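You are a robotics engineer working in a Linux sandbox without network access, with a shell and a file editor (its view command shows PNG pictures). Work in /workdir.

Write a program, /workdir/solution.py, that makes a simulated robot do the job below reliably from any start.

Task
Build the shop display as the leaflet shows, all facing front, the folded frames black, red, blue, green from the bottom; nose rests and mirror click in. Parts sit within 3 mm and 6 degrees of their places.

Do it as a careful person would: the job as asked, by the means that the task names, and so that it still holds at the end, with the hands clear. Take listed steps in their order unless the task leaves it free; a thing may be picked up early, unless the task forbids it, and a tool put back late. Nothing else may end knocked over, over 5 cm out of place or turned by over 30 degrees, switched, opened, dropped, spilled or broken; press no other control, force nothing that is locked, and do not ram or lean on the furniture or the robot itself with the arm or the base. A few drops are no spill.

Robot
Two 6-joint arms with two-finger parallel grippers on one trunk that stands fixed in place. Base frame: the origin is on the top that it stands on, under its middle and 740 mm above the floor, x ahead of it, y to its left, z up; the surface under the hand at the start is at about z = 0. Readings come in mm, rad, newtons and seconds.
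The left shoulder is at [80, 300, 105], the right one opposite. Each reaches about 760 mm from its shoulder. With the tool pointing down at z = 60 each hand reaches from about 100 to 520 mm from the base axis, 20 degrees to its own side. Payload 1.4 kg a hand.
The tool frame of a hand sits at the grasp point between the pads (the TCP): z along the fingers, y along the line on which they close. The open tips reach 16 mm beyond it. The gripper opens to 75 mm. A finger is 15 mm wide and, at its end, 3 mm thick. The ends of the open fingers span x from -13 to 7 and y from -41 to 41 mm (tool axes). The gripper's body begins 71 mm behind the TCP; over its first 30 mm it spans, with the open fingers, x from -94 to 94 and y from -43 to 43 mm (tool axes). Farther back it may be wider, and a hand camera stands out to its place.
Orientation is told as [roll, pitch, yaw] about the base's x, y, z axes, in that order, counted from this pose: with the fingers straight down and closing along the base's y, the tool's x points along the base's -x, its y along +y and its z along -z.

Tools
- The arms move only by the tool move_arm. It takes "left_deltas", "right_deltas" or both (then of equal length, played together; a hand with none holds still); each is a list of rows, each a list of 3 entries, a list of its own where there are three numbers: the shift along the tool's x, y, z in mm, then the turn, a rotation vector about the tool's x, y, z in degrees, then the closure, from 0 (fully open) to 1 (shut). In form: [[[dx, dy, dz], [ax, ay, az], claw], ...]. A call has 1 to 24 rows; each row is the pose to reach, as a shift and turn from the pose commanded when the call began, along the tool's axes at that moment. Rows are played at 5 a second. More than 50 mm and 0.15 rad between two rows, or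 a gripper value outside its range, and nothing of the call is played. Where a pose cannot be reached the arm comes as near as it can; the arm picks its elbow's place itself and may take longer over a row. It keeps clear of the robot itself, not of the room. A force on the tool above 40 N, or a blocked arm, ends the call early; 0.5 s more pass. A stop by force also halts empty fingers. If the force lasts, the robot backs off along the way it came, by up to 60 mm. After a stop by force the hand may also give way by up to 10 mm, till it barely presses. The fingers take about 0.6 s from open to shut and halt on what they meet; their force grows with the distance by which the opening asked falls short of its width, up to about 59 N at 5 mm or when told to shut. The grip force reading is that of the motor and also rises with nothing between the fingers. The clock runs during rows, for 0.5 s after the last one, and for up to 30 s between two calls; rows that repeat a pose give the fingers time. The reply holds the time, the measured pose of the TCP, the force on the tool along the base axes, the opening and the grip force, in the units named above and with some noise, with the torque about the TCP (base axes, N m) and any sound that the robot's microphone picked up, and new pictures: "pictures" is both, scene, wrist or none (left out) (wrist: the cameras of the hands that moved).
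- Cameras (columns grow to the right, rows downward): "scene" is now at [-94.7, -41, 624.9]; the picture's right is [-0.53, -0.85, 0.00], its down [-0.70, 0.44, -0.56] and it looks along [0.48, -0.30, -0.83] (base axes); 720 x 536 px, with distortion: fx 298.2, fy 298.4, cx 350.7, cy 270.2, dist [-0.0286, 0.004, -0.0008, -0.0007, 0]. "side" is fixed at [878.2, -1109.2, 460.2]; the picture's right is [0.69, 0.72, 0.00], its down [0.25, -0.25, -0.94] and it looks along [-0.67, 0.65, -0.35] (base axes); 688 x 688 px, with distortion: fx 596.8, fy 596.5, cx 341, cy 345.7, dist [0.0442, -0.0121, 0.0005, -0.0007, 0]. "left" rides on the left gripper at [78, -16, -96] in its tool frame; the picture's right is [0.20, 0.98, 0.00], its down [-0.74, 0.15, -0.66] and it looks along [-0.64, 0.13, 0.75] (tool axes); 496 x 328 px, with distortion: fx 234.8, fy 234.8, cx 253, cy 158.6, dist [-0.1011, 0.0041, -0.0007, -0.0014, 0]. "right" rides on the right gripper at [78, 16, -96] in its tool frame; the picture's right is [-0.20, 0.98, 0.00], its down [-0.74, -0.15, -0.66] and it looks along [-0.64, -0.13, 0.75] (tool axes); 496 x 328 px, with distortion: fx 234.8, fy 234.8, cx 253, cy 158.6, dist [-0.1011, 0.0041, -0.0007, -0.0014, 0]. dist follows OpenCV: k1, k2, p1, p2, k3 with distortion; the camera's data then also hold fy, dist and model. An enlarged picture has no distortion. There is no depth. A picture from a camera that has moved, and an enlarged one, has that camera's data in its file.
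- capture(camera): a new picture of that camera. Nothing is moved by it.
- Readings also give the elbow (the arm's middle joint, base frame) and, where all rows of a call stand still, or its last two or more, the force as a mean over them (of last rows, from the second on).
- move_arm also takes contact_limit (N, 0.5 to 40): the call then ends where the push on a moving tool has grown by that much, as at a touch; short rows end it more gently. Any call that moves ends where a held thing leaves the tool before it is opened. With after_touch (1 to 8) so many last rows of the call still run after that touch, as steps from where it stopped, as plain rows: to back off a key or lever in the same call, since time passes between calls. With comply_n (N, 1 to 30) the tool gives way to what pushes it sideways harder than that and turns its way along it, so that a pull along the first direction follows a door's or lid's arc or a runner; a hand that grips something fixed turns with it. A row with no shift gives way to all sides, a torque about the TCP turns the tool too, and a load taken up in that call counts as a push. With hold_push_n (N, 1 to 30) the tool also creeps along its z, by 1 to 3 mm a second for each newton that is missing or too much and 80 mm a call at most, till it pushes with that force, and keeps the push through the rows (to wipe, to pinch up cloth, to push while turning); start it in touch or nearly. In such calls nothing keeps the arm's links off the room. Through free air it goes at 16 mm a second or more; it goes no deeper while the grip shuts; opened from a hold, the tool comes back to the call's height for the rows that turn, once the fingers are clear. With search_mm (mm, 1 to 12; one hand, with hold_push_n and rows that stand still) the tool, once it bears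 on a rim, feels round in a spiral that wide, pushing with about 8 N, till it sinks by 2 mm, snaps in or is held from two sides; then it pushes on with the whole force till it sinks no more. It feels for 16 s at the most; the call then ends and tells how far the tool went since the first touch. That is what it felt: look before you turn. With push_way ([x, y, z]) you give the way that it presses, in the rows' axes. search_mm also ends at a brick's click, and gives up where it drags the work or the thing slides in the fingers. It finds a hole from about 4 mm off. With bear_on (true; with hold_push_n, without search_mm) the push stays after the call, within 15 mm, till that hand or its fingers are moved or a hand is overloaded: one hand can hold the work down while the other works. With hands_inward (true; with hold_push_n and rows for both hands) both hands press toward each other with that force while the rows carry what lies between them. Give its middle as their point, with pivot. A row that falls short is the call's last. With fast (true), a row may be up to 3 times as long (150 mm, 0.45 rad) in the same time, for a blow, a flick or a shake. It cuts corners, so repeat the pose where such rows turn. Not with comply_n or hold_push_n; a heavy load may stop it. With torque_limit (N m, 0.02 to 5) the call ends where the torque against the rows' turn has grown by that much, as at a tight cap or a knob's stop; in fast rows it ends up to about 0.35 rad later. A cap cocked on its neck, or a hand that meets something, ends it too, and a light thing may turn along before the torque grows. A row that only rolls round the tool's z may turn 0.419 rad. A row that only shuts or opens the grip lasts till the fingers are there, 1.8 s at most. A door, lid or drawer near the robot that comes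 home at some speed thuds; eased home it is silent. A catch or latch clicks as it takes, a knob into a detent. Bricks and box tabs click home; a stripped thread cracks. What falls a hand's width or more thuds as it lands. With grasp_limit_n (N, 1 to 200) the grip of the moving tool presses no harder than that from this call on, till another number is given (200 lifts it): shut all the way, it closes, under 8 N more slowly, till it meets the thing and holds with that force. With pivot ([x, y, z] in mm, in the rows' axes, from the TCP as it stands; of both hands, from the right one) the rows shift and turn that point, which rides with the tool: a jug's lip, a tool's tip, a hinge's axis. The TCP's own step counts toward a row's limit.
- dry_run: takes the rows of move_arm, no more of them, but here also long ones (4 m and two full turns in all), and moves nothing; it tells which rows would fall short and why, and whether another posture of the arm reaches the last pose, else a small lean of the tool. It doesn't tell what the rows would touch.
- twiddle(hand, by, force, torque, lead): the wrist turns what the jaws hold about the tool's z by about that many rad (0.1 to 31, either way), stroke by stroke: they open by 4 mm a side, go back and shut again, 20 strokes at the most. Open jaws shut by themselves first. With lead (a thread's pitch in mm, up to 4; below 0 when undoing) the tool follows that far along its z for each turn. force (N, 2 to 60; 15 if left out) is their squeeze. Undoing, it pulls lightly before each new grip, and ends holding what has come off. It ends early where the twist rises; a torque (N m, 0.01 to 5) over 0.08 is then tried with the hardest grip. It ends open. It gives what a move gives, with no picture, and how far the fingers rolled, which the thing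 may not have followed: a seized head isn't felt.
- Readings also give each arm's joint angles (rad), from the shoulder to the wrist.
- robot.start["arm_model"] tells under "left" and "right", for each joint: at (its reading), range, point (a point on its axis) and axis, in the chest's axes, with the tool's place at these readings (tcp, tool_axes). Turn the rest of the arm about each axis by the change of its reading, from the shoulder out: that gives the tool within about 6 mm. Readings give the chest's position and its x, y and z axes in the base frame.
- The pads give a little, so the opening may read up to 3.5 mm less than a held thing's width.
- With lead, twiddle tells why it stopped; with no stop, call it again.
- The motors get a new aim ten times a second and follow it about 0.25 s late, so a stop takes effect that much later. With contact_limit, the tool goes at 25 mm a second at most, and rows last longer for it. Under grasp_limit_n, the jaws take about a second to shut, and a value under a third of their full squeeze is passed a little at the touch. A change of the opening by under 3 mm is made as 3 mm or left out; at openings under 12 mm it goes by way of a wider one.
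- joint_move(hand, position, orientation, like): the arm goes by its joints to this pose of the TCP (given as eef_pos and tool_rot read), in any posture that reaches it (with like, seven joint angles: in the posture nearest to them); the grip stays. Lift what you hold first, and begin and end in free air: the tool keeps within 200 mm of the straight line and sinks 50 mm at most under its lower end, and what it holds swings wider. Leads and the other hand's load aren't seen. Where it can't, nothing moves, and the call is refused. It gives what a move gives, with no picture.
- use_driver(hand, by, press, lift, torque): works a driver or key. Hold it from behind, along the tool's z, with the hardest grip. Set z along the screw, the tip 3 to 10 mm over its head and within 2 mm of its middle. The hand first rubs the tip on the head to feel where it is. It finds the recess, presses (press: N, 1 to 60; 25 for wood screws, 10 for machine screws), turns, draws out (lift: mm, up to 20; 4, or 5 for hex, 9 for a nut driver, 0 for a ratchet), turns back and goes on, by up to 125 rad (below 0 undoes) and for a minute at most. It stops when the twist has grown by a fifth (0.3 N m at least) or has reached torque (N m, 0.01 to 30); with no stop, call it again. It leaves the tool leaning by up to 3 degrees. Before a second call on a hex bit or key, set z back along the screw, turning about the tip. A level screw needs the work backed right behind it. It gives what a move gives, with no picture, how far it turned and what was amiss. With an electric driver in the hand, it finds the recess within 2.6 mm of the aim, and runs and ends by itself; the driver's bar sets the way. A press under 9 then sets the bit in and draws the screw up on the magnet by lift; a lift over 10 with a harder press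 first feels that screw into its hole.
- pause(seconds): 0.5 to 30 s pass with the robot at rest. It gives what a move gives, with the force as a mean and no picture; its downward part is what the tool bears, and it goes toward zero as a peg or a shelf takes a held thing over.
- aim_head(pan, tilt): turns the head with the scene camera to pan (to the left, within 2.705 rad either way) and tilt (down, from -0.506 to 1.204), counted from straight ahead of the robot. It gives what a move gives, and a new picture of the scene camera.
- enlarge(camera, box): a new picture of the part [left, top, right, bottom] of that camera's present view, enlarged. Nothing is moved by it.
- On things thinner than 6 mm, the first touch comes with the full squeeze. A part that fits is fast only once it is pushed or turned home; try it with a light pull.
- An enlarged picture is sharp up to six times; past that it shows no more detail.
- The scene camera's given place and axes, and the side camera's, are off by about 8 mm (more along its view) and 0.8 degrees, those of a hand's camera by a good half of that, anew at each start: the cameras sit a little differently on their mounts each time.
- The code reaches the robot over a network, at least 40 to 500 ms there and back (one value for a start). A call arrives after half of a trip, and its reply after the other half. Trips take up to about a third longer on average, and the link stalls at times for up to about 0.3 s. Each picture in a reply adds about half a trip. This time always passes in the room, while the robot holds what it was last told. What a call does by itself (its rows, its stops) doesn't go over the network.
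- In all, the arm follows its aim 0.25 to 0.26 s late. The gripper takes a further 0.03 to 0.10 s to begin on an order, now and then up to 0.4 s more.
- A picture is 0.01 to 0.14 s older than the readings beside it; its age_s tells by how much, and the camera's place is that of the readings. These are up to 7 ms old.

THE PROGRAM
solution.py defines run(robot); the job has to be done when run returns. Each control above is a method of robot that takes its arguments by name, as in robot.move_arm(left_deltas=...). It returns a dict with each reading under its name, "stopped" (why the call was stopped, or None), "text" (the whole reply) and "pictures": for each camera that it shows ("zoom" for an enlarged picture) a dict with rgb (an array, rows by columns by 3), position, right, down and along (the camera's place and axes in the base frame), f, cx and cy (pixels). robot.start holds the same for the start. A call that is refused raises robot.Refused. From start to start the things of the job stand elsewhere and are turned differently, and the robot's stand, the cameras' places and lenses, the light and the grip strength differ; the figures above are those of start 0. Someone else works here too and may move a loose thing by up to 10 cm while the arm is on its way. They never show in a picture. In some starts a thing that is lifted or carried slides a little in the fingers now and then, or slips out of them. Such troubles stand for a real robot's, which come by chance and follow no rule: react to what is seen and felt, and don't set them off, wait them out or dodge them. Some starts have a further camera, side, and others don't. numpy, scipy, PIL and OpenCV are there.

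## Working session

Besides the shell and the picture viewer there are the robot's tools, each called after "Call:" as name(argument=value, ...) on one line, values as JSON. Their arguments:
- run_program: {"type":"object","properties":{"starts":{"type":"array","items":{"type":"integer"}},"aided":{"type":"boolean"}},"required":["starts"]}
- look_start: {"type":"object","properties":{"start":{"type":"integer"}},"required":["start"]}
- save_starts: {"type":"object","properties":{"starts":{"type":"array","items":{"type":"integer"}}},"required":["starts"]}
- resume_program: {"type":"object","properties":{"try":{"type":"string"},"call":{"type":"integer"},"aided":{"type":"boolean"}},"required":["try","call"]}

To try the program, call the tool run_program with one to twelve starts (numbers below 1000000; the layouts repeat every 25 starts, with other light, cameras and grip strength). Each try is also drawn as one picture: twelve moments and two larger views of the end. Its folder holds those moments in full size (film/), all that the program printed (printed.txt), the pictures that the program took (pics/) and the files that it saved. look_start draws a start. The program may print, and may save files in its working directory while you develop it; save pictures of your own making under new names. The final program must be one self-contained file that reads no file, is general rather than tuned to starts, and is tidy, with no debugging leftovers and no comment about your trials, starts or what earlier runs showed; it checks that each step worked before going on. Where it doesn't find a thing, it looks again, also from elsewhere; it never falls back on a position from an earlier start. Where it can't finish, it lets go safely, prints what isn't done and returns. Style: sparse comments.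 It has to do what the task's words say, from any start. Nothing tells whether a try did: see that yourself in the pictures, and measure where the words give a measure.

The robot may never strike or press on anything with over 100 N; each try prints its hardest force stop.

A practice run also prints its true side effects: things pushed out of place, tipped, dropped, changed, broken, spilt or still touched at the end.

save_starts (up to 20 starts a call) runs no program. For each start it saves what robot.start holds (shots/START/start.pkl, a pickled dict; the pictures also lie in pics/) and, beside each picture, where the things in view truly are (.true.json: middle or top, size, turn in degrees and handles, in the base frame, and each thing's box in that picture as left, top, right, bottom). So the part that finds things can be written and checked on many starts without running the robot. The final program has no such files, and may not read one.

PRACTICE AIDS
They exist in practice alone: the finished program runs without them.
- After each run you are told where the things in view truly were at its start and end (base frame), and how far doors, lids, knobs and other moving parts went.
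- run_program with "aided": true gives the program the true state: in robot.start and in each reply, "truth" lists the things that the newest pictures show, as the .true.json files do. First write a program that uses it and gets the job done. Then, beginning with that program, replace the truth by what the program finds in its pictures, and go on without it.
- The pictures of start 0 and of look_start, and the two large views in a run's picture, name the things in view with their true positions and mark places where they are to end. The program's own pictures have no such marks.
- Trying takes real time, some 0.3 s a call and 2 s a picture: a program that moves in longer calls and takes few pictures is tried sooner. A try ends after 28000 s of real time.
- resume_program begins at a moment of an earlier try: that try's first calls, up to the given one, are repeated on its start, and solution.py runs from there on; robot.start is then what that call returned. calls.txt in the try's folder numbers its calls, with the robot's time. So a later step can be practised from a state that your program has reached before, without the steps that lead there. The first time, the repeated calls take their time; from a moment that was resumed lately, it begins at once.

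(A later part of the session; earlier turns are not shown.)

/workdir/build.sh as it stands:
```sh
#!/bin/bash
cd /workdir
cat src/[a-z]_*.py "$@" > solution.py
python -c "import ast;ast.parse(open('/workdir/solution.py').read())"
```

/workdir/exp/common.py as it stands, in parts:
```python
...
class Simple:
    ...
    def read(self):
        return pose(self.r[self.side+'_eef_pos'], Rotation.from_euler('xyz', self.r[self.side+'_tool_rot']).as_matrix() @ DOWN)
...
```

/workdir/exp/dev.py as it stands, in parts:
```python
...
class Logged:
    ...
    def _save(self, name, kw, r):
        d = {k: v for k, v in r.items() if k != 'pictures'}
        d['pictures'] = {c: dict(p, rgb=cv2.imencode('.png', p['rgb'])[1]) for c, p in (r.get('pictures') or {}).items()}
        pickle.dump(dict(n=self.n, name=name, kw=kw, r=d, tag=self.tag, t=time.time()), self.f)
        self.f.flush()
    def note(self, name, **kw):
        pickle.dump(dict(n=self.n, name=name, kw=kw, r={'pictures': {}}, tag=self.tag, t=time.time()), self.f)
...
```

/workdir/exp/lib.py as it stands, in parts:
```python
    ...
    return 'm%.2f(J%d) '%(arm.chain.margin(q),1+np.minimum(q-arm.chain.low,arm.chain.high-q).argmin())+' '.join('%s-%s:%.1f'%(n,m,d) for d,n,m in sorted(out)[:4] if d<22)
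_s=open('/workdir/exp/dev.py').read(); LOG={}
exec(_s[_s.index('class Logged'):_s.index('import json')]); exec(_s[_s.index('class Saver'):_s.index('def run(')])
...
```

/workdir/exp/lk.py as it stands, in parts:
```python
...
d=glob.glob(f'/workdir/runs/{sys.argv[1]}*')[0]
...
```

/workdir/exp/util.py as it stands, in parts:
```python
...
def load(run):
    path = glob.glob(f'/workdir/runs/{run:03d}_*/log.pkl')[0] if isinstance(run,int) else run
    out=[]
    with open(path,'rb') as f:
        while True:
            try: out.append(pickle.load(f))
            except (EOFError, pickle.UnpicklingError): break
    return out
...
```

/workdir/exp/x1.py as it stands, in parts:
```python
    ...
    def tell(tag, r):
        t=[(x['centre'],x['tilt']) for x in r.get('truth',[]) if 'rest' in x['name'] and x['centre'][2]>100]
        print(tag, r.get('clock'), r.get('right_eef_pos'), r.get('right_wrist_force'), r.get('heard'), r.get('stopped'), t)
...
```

Call:
run_program(starts=[104,105,107,108,109,110,111,125,126,127], aided=true)

```text
start 104: the program ran to its end; ended at 1572 s after 957 calls; force stops 0; side effects: none; picture: runs/036_start104/film.png
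truly, at the start (base frame, mm): display plinth middle [302.0, -313.0, 10.0], turned 87.0 degrees; stepped side panel middle [283.0, -558.0, 91.0], turned 90.0 degrees; stepped side panel middle [283.0, -502.0, 91.0], turned 90.0 degrees; display shelf middle [438.0, -61.0, 6.0], turned 92.0 degrees; new square frame middle [289.0, -734.0, 21.0], turned 72.0 degrees; display shelf middle [371.0, -51.0, 6.0], turned 87.0 degrees; new oval frame middle [425.0, -647.0, 20.0], turned 82.0 degrees; display shelf middle [277.0, -45.0, 6.0], turned 90.0 degrees; new round frame middle [200.0, -668.0, 23.0], turned 67.0 degrees; display shelf middle [211.0, -73.0, 6.0], turned 93.0 degrees; new square frame middle [363.0, -723.0, 21.0], turned 73.0 degrees; header board middle [115.0, -65.0, 38.0], turned 90.0 degrees; name plate middle [115.0, -685.0, 21.0], turned 90.0 degrees; nose rest middle [205.0, 95.0, 20.0], turned 90.0 degrees; nose rest middle [270.0, 95.0, 20.0], turned 90.0 degrees; nose rest middle [335.0, 95.0, 20.0], turned 90.0 degrees
truly, at the end (base frame, mm): display plinth middle [301.0, -347.0, 10.0], turned 91.0 degrees; stepped side panel middle [288.0, -279.0, 95.0], turned 91.0 degrees; stepped side panel middle [290.0, -445.0, 95.0], turned 91.0 degrees; display shelf middle [395.0, -361.0, 42.0], turned 91.0 degrees; new square frame middle [402.0, -361.0, 63.0], turned 90.0 degrees; display shelf middle [337.0, -361.0, 72.0], turned 91.0 degrees; new oval frame middle [344.0, -361.0, 92.0], turned 91.0 degrees; display shelf middle [278.0, -362.0, 102.0], turned 91.0 degrees; new round frame middle [286.0, -362.0, 125.0], turned 91.0 degrees; display shelf middle [220.0, -362.0, 132.0], turned 91.0 degrees; new square frame middle [227.0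, -362.0, 153.0], turned 90.0 degrees; header board middle [173.0, -363.0, 194.0], turned 91.0 degrees; name plate middle [433.0, -361.0, 25.0], turned 91.0 degrees; nose rest middle [349.0, -361.0, 78.0], turned 90.0 degrees; nose rest middle [407.0, -361.0, 48.0], turned 91.0 degrees; nose rest middle [232.0, -362.0, 138.0], turned 90.0 degrees
the display is built

start 105: the program ran to its end; ended at 2208 s after 1063 calls; force stops 0; side effects: none; picture: runs/036_start105/film.png
truly, at the start (base frame, mm): display plinth middle [294.0, -319.0, 10.0], turned 85.0 degrees; stepped side panel middle [283.0, -558.0, 91.0], turned 90.0 degrees; stepped side panel middle [283.0, -502.0, 91.0], turned 90.0 degrees; display shelf middle [432.0, -68.0, 6.0], turned 89.0 degrees; new square frame middle [273.0, -665.0, 21.0], turned 87.0 degrees; display shelf middle [357.0, -72.0, 6.0], turned 86.0 degrees; new oval frame middle [424.0, -660.0, 20.0], turned 89.0 degrees; display shelf middle [270.0, -70.0, 6.0], turned 97.0 degrees; new round frame middle [205.0, -673.0, 23.0], turned 74.0 degrees; display shelf middle [187.0, -74.0, 6.0], turned 95.0 degrees; new square frame middle [377.0, -720.0, 21.0], turned 98.0 degrees; header board middle [115.0, -65.0, 38.0], turned 90.0 degrees; name plate middle [115.0, -685.0, 21.0], turned 90.0 degrees; nose rest middle [205.0, 95.0, 20.0], turned 90.0 degrees; nose rest middle [270.0, 95.0, 20.0], turned 90.0 degrees; nose rest middle [335.0, 95.0, 20.0], turned 90.0 degrees
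truly, at the end (base frame, mm): display plinth middle [294.0, -339.0, 10.0], turned 90.0 degrees; stepped side panel middle [282.0, -271.0, 95.0], turned 90.0 degrees; stepped side panel middle [283.0, -437.0, 95.0], turned 90.0 degrees; display shelf middle [272.0, -354.0, 102.0], turned 90.0 degrees; new square frame middle [396.0, -353.0, 63.0], turned 90.0 degrees; display shelf middle [388.0, -353.0, 42.0], turned 90.0 degrees; new oval frame middle [337.0, -353.0, 92.0], turned 91.0 degrees; display shelf middle [330.0, -353.0, 72.0], turned 90.0 degrees; new round frame middle [279.0, -355.0, 125.0], turned 91.0 degrees; display shelf middle [214.0, -354.0, 132.0], turned 90.0 degrees; new square frame middle [221.0, -354.0, 153.0], turned 91.0 degrees; header board middle [167.0, -355.0, 194.0], turned 90.0 degrees; name plate middle [427.0, -353.0, 25.0], turned 90.0 degrees; nose rest middle [342.0, -353.0, 78.0], turned 90.0 degrees; nose rest middle [400.0, -353.0, 48.0], turned 90.0 degrees; nose rest middle [226.0, -354.0, 138.0], turned 91.0 degrees
the display is built

start 107: the program ran to its end; ended at 1847 s after 1063 calls; force stops 0; side effects: none; picture: runs/036_start107/film.png
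truly, at the start (base frame, mm): display plinth middle [285.0, -322.0, 10.0], turned 96.0 degrees; stepped side panel middle [283.0, -558.0, 91.0], turned 90.0 degrees; stepped side panel middle [283.0, -502.0, 91.0], turned 90.0 degrees; display shelf middle [413.0, -63.0, 6.0], turned 88.0 degrees; new square frame middle [299.0, -712.0, 21.0], turned 84.0 degrees; display shelf middle [337.0, -67.0, 6.0], turned 89.0 degrees; new oval frame middle [442.0, -681.0, 20.0], turned 86.0 degrees; display shelf middle [261.0, -62.0, 6.0], turned 98.0 degrees; new round frame middle [203.0, -671.0, 23.0], turned 66.0 degrees; display shelf middle [181.0, -70.0, 6.0], turned 94.0 degrees; new square frame middle [375.0, -728.0, 21.0], turned 81.0 degrees; header board middle [115.0, -65.0, 38.0], turned 90.0 degrees; name plate middle [115.0, -685.0, 21.0], turned 90.0 degrees; nose rest middle [205.0, 95.0, 20.0], turned 90.0 degrees; nose rest middle [270.0, 95.0, 20.0], turned 90.0 degrees; nose rest middle [335.0, 95.0, 20.0], turned 90.0 degrees
truly, at the end (base frame, mm): display plinth middle [285.0, -322.0, 10.0], turned 96.0 degrees; stepped side panel middle [266.0, -255.0, 95.0], turned 96.0 degrees; stepped side panel middle [284.0, -420.0, 95.0], turned 96.0 degrees; display shelf middle [265.0, -339.0, 102.0], turned 96.0 degrees; new square frame middle [387.0, -325.0, 63.0], turned 96.0 degrees; display shelf middle [380.0, -326.0, 42.0], turned 96.0 degrees; new oval frame middle [330.0, -332.0, 92.0], turned 96.0 degrees; display shelf middle [322.0, -333.0, 72.0], turned 96.0 degrees; new round frame middle [272.0, -338.0, 125.0], turned 97.0 degrees; display shelf middle [206.0, -345.0, 132.0], turned 96.0 degrees; new square frame middle [213.0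, -344.0, 153.0], turned 96.0 degrees; header board middle [160.0, -348.0, 194.0], turned 96.0 degrees; name plate middle [418.0, -322.0, 25.0], turned 96.0 degrees; nose rest middle [334.0, -332.0, 78.0], turned 96.0 degrees; nose rest middle [391.0, -325.0, 48.0], turned 96.0 degrees; nose rest middle [218.0, -344.0, 138.0], turned 95.0 degrees
the display is built

start 108: the program ran to its end; ended at 2319 s after 1061 calls; force stops 0; side effects: none; picture: runs/036_start108/film.png
truly, at the start (base frame, mm): display plinth middle [298.0, -322.0, 10.0], turned 88.0 degrees; stepped side panel middle [283.0, -558.0, 91.0], turned 90.0 degrees; stepped side panel middle [283.0, -502.0, 91.0], turned 90.0 degrees; display shelf middle [429.0, -66.0, 6.0], turned 86.0 degrees; new square frame middle [277.0, -664.0, 21.0], turned 101.0 degrees; display shelf middle [338.0, -68.0, 6.0], turned 87.0 degrees; new oval frame middle [444.0, -627.0, 20.0], turned 86.0 degrees; display shelf middle [261.0, -42.0, 6.0], turned 85.0 degrees; new round frame middle [219.0, -663.0, 23.0], turned 102.0 degrees; display shelf middle [174.0, -38.0, 6.0], turned 90.0 degrees; new square frame middle [354.0, -701.0, 21.0], turned 100.0 degrees; header board middle [115.0, -65.0, 38.0], turned 90.0 degrees; name plate middle [115.0, -685.0, 21.0], turned 90.0 degrees; nose rest middle [205.0, 95.0, 20.0], turned 90.0 degrees; nose rest middle [270.0, 95.0, 20.0], turned 90.0 degrees; nose rest middle [335.0, 95.0, 20.0], turned 90.0 degrees
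truly, at the end (base frame, mm): display plinth middle [295.0, -342.0, 10.0], turned 93.0 degrees; stepped side panel middle [289.0, -441.0, 95.0], turned 93.0 degrees; stepped side panel middle [280.0, -275.0, 95.0], turned 93.0 degrees; display shelf middle [390.0, -352.0, 42.0], turned 93.0 degrees; new square frame middle [397.0, -352.0, 63.0], turned 93.0 degrees; display shelf middle [331.0, -355.0, 72.0], turned 93.0 degrees; new oval frame middle [339.0, -354.0, 92.0], turned 93.0 degrees; display shelf middle [274.0, -358.0, 102.0], turned 93.0 degrees; new round frame middle [281.0, -357.0, 125.0], turned 93.0 degrees; display shelf middle [216.0, -362.0, 132.0], turned 93.0 degrees; new square frame middle [223.0, -362.0, 153.0], turned 93.0 degrees; header board middle [168.0, -358.0, 194.0], turned 93.0 degrees; name plate middle [428.0, -350.0, 25.0], turned 93.0 degrees; nose rest middle [343.0, -354.0, 78.0], turned 93.0 degrees; nose rest middle [402.0, -351.0, 48.0], turned 93.0 degrees; nose rest middle [228.0, -361.0, 138.0], turned 93.0 degrees
trouble: the header does not sit well
the display is built

start 109: the program ran to its end; ended at 1925 s after 933 calls; force stops 0; side effects: none; picture: runs/036_start109/film.png
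truly, at the start (base frame, mm): display plinth middle [266.0, -331.0, 10.0], turned 89.0 degrees; stepped side panel middle [283.0, -558.0, 91.0], turned 90.0 degrees; stepped side panel middle [283.0, -502.0, 91.0], turned 90.0 degrees; display shelf middle [410.0, -67.0, 6.0], turned 96.0 degrees; new square frame middle [261.0, -698.0, 21.0], turned 71.0 degrees; display shelf middle [329.0, -76.0, 6.0], turned 85.0 degrees; new oval frame middle [420.0, -723.0, 20.0], turned 85.0 degrees; display shelf middle [256.0, -74.0, 6.0], turned 92.0 degrees; new round frame middle [185.0, -686.0, 23.0], turned 94.0 degrees; display shelf middle [188.0, -82.0, 6.0], turned 91.0 degrees; new square frame middle [362.0, -673.0, 21.0], turned 77.0 degrees; header board middle [115.0, -65.0, 38.0], turned 90.0 degrees; name plate middle [115.0, -685.0, 21.0], turned 90.0 degrees; nose rest middle [205.0, 95.0, 20.0], turned 90.0 degrees; nose rest middle [270.0, 95.0, 20.0], turned 90.0 degrees; nose rest middle [335.0, 95.0, 20.0], turned 90.0 degrees
truly, at the end (base frame, mm): display plinth middle [296.0, -344.0, 10.0], turned 91.0 degrees; stepped side panel middle [285.0, -442.0, 95.0], turned 91.0 degrees; stepped side panel middle [283.0, -276.0, 95.0], turned 91.0 degrees; display shelf middle [389.0, -358.0, 42.0], turned 91.0 degrees; new square frame middle [397.0, -357.0, 63.0], turned 91.0 degrees; display shelf middle [331.0, -358.0, 72.0], turned 91.0 degrees; new oval frame middle [338.0, -358.0, 92.0], turned 91.0 degrees; display shelf middle [273.0, -359.0, 102.0], turned 91.0 degrees; new round frame middle [280.0, -358.0, 125.0], turned 91.0 degrees; display shelf middle [215.0, -360.0, 132.0], turned 91.0 degrees; new square frame middle [222.0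, -359.0, 153.0], turned 91.0 degrees; header board middle [168.0, -360.0, 194.0], turned 91.0 degrees; name plate middle [427.0, -357.0, 25.0], turned 91.0 degrees; nose rest middle [343.0, -358.0, 78.0], turned 91.0 degrees; nose rest middle [401.0, -358.0, 48.0], turned 90.0 degrees; nose rest middle [227.0, -359.0, 138.0], turned 91.0 degrees
the display is built

start 110: the program ran to its end; ended at 1631 s after 956 calls; force stops 0; side effects: none; picture: runs/036_start110/film.png
truly, at the start (base frame, mm): display plinth middle [276.0, -339.0, 10.0], turned 94.0 degrees; stepped side panel middle [283.0, -558.0, 91.0], turned 90.0 degrees; stepped side panel middle [283.0, -502.0, 91.0], turned 90.0 degrees; display shelf middle [417.0, -81.0, 6.0], turned 82.0 degrees; new square frame middle [267.0, -687.0, 21.0], turned 73.0 degrees; display shelf middle [338.0, -42.0, 6.0], turned 91.0 degrees; new oval frame middle [439.0, -638.0, 20.0], turned 91.0 degrees; display shelf middle [269.0, -80.0, 6.0], turned 95.0 degrees; new round frame middle [205.0, -679.0, 23.0], turned 98.0 degrees; display shelf middle [177.0, -83.0, 6.0], turned 95.0 degrees; new square frame middle [358.0, -699.0, 21.0], turned 110.0 degrees; header board middle [115.0, -65.0, 38.0], turned 90.0 degrees; name plate middle [115.0, -685.0, 21.0], turned 90.0 degrees; nose rest middle [205.0, 95.0, 20.0], turned 90.0 degrees; nose rest middle [270.0, 95.0, 20.0], turned 90.0 degrees; nose rest middle [335.0, 95.0, 20.0], turned 90.0 degrees
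truly, at the end (base frame, mm): display plinth middle [311.0, -343.0, 10.0], turned 92.0 degrees; stepped side panel middle [304.0, -441.0, 95.0], turned 92.0 degrees; stepped side panel middle [297.0, -275.0, 95.0], turned 92.0 degrees; display shelf middle [405.0, -354.0, 42.0], turned 92.0 degrees; new square frame middle [413.0, -353.0, 63.0], turned 92.0 degrees; display shelf middle [347.0, -356.0, 72.0], turned 92.0 degrees; new oval frame middle [355.0, -356.0, 92.0], turned 92.0 degrees; display shelf middle [289.0, -359.0, 102.0], turned 92.0 degrees; new round frame middle [297.0, -358.0, 125.0], turned 93.0 degrees; display shelf middle [231.0, -361.0, 132.0], turned 92.0 degrees; new square frame middle [238.0, -361.0, 153.0], turned 93.0 degrees; header board middle [184.0, -362.0, 194.0], turned 92.0 degrees; name plate middle [444.0, -353.0, 25.0], turned 92.0 degrees; nose rest middle [359.0, -356.0, 78.0], turned 92.0 degrees; nose rest middle [417.0, -353.0, 48.0], turned 92.0 degrees; nose rest middle [243.0, -361.0, 138.0], turned 93.0 degrees
the display is built

start 111: the program ran to its end; ended at 1697 s after 1007 calls; force stops 0; side effects: none; picture: runs/036_start111/film.png
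truly, at the start (base frame, mm): display plinth middle [285.0, -345.0, 10.0], turned 89.0 degrees; stepped side panel middle [283.0, -558.0, 91.0], turned 90.0 degrees; stepped side panel middle [283.0, -502.0, 91.0], turned 90.0 degrees; display shelf middle [432.0, -50.0, 6.0], turned 87.0 degrees; new square frame middle [308.0, -711.0, 21.0], turned 93.0 degrees; display shelf middle [340.0, -110.0, 6.0], turned 95.0 degrees; new oval frame middle [416.0, -703.0, 20.0], turned 118.0 degrees; display shelf middle [259.0, -69.0, 6.0], turned 92.0 degrees; new round frame middle [203.0, -668.0, 23.0], turned 83.0 degrees; display shelf middle [195.0, -48.0, 6.0], turned 90.0 degrees; new square frame middle [271.0, -738.0, 21.0], turned 93.0 degrees; header board middle [115.0, -65.0, 38.0], turned 90.0 degrees; name plate middle [115.0, -685.0, 21.0], turned 90.0 degrees; nose rest middle [205.0, 95.0, 20.0], turned 90.0 degrees; nose rest middle [270.0, 95.0, 20.0], turned 90.0 degrees; nose rest middle [335.0, 95.0, 20.0], turned 90.0 degrees
truly, at the end (base frame, mm): display plinth middle [304.0, -344.0, 10.0], turned 92.0 degrees; stepped side panel middle [291.0, -277.0, 95.0], turned 92.0 degrees; stepped side panel middle [296.0, -443.0, 95.0], turned 92.0 degrees; display shelf middle [398.0, -357.0, 42.0], turned 92.0 degrees; new square frame middle [406.0, -355.0, 63.0], turned 92.0 degrees; display shelf middle [340.0, -359.0, 72.0], turned 92.0 degrees; new oval frame middle [348.0, -359.0, 92.0], turned 91.0 degrees; display shelf middle [282.0, -360.0, 102.0], turned 92.0 degrees; new round frame middle [290.0, -360.0, 125.0], turned 92.0 degrees; display shelf middle [224.0, -362.0, 132.0], turned 92.0 degrees; new square frame middle [231.0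, -361.0, 153.0], turned 92.0 degrees; header board middle [177.0, -362.0, 194.0], turned 92.0 degrees; name plate middle [437.0, -356.0, 25.0], turned 92.0 degrees; nose rest middle [352.0, -358.0, 78.0], turned 91.0 degrees; nose rest middle [410.0, -357.0, 48.0], turned 91.0 degrees; nose rest middle [236.0, -361.0, 138.0], turned 91.0 degrees
trouble: the shelf is not where it was seen
the display is built

start 125: the program ran to its end; ended at 1660 s after 997 calls; force stops 0; side effects: none; picture: runs/036_start125/film.png
truly, at the start (base frame, mm): display plinth middle [316.0, -324.0, 10.0], turned 90.0 degrees; stepped side panel middle [283.0, -558.0, 91.0], turned 90.0 degrees; stepped side panel middle [283.0, -502.0, 91.0], turned 90.0 degrees; display shelf middle [400.0, -73.0, 6.0], turned 90.0 degrees; new square frame middle [275.0, -717.0, 21.0], turned 95.0 degrees; display shelf middle [336.0, -60.0, 6.0], turned 90.0 degrees; new oval frame middle [434.0, -629.0, 20.0], turned 92.0 degrees; display shelf middle [274.0, -72.0, 6.0], turned 89.0 degrees; new round frame middle [227.0, -694.0, 23.0], turned 79.0 degrees; display shelf middle [193.0, -58.0, 6.0], turned 88.0 degrees; new square frame middle [362.0, -717.0, 21.0], turned 94.0 degrees; header board middle [115.0, -65.0, 38.0], turned 90.0 degrees; name plate middle [115.0, -685.0, 21.0], turned 90.0 degrees; nose rest middle [205.0, 95.0, 20.0], turned 90.0 degrees; nose rest middle [270.0, 95.0, 20.0], turned 90.0 degrees; nose rest middle [335.0, 95.0, 20.0], turned 90.0 degrees
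truly, at the end (base frame, mm): display plinth middle [316.0, -324.0, 10.0], turned 90.0 degrees; stepped side panel middle [304.0, -422.0, 95.0], turned 90.0 degrees; stepped side panel middle [305.0, -256.0, 95.0], turned 90.0 degrees; display shelf middle [409.0, -340.0, 42.0], turned 90.0 degrees; new square frame middle [417.0, -340.0, 63.0], turned 90.0 degrees; display shelf middle [351.0, -340.0, 72.0], turned 90.0 degrees; new oval frame middle [359.0, -339.0, 92.0], turned 90.0 degrees; display shelf middle [293.0, -339.0, 102.0], turned 89.0 degrees; new round frame middle [300.0, -340.0, 125.0], turned 89.0 degrees; display shelf middle [235.0, -339.0, 132.0], turned 90.0 degrees; new square frame middle [243.0, -339.0, 153.0], turned 90.0 degrees; header board middle [188.0, -339.0, 194.0], turned 90.0 degrees; name plate middle [448.0, -341.0, 25.0], turned 90.0 degrees; nose rest middle [363.0, -340.0, 78.0], turned 89.0 degrees; nose rest middle [421.0, -341.0, 48.0], turned 89.0 degrees; nose rest middle [247.0, -339.0, 138.0], turned 89.0 degrees
trouble: the right arm was stopped: stopped in row 7 (right hand): the held thing left the tool; the commanded pose is now the measured one
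the display is built

start 126: the program ran to its end; ended at 2172 s after 1093 calls; force stops 0; side effects: none; picture: runs/036_start126/film.png
truly, at the start (base frame, mm): display plinth middle [313.0, -344.0, 10.0], turned 90.0 degrees; stepped side panel middle [283.0, -558.0, 91.0], turned 90.0 degrees; stepped side panel middle [283.0, -502.0, 91.0], turned 90.0 degrees; display shelf middle [420.0, -84.0, 6.0], turned 81.0 degrees; new square frame middle [236.0, -670.0, 21.0], turned 89.0 degrees; display shelf middle [325.0, -82.0, 6.0], turned 88.0 degrees; new oval frame middle [430.0, -654.0, 20.0], turned 90.0 degrees; display shelf middle [262.0, -60.0, 6.0], turned 90.0 degrees; new round frame middle [193.0, -688.0, 23.0], turned 91.0 degrees; display shelf middle [188.0, -67.0, 6.0], turned 93.0 degrees; new square frame middle [331.0, -733.0, 21.0], turned 59.0 degrees; header board middle [115.0, -65.0, 38.0], turned 90.0 degrees; name plate middle [115.0, -685.0, 21.0], turned 90.0 degrees; nose rest middle [205.0, 95.0, 20.0], turned 90.0 degrees; nose rest middle [270.0, 95.0, 20.0], turned 90.0 degrees; nose rest middle [335.0, 95.0, 20.0], turned 90.0 degrees
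truly, at the end (base frame, mm): display plinth middle [313.0, -344.0, 10.0], turned 90.0 degrees; stepped side panel middle [300.0, -442.0, 95.0], turned 90.0 degrees; stepped side panel middle [301.0, -276.0, 95.0], turned 90.0 degrees; display shelf middle [406.0, -360.0, 42.0], turned 90.0 degrees; new square frame middle [414.0, -359.0, 63.0], turned 90.0 degrees; display shelf middle [348.0, -360.0, 72.0], turned 90.0 degrees; new oval frame middle [356.0, -361.0, 92.0], turned 90.0 degrees; display shelf middle [290.0, -359.0, 102.0], turned 90.0 degrees; new round frame middle [297.0, -359.0, 125.0], turned 90.0 degrees; display shelf middle [232.0, -359.0, 132.0], turned 90.0 degrees; new square frame middle [239.0, -358.0, 153.0], turned 89.0 degrees; header board middle [184.0, -358.0, 194.0], turned 90.0 degrees; name plate middle [445.0, -360.0, 25.0], turned 90.0 degrees; nose rest middle [244.0, -359.0, 138.0], turned 90.0 degrees; nose rest middle [302.0, -359.0, 108.0], turned 90.0 degrees; nose rest middle [360.0, -360.0, 78.0], turned 90.0 degrees
trouble: the right arm was stopped: stopped in row 9 (right hand): the held thing left the tool; the commanded pose is now the measured one
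the display is built

start 127: the program ran to its end; ended at 1713 s after 981 calls; force stops 0; side effects: none; picture: runs/036_start127/film.png
truly, at the start (base frame, mm): display plinth middle [272.0, -322.0, 10.0], turned 86.0 degrees; stepped side panel middle [283.0, -558.0, 91.0], turned 90.0 degrees; stepped side panel middle [283.0, -502.0, 91.0], turned 90.0 degrees; display shelf middle [415.0, -53.0, 6.0], turned 81.0 degrees; new square frame middle [235.0, -694.0, 21.0], turned 94.0 degrees; display shelf middle [328.0, -81.0, 6.0], turned 88.0 degrees; new oval frame middle [386.0, -671.0, 20.0], turned 80.0 degrees; display shelf middle [257.0, -40.0, 6.0], turned 89.0 degrees; new round frame middle [165.0, -667.0, 23.0], turned 80.0 degrees; display shelf middle [186.0, -80.0, 6.0], turned 92.0 degrees; new square frame middle [309.0, -719.0, 21.0], turned 101.0 degrees; header board middle [115.0, -65.0, 38.0], turned 90.0 degrees; name plate middle [115.0, -685.0, 21.0], turned 90.0 degrees; nose rest middle [205.0, 95.0, 20.0], turned 90.0 degrees; nose rest middle [270.0, 95.0, 20.0], turned 90.0 degrees; nose rest middle [335.0, 95.0, 20.0], turned 90.0 degrees
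truly, at the end (base frame, mm): display plinth middle [298.0, -341.0, 10.0], turned 91.0 degrees; stepped side panel middle [288.0, -439.0, 95.0], turned 91.0 degrees; stepped side panel middle [285.0, -273.0, 95.0], turned 91.0 degrees; display shelf middle [392.0, -354.0, 42.0], turned 91.0 degrees; new square frame middle [399.0, -354.0, 63.0], turned 91.0 degrees; display shelf middle [333.0, -355.0, 72.0], turned 91.0 degrees; new oval frame middle [341.0, -355.0, 92.0], turned 91.0 degrees; display shelf middle [276.0, -357.0, 102.0], turned 91.0 degrees; new round frame middle [283.0, -356.0, 125.0], turned 91.0 degrees; display shelf middle [218.0, -357.0, 132.0], turned 91.0 degrees; new square frame middle [225.0, -358.0, 153.0], turned 92.0 degrees; header board middle [171.0, -359.0, 194.0], turned 91.0 degrees; name plate middle [430.0, -353.0, 25.0], turned 91.0 degrees; nose rest middle [345.0, -355.0, 78.0], turned 91.0 degrees; nose rest middle [404.0, -354.0, 48.0], turned 91.0 degrees; nose rest middle [230.0, -357.0, 138.0], turned 91.0 degrees
the display is built
```

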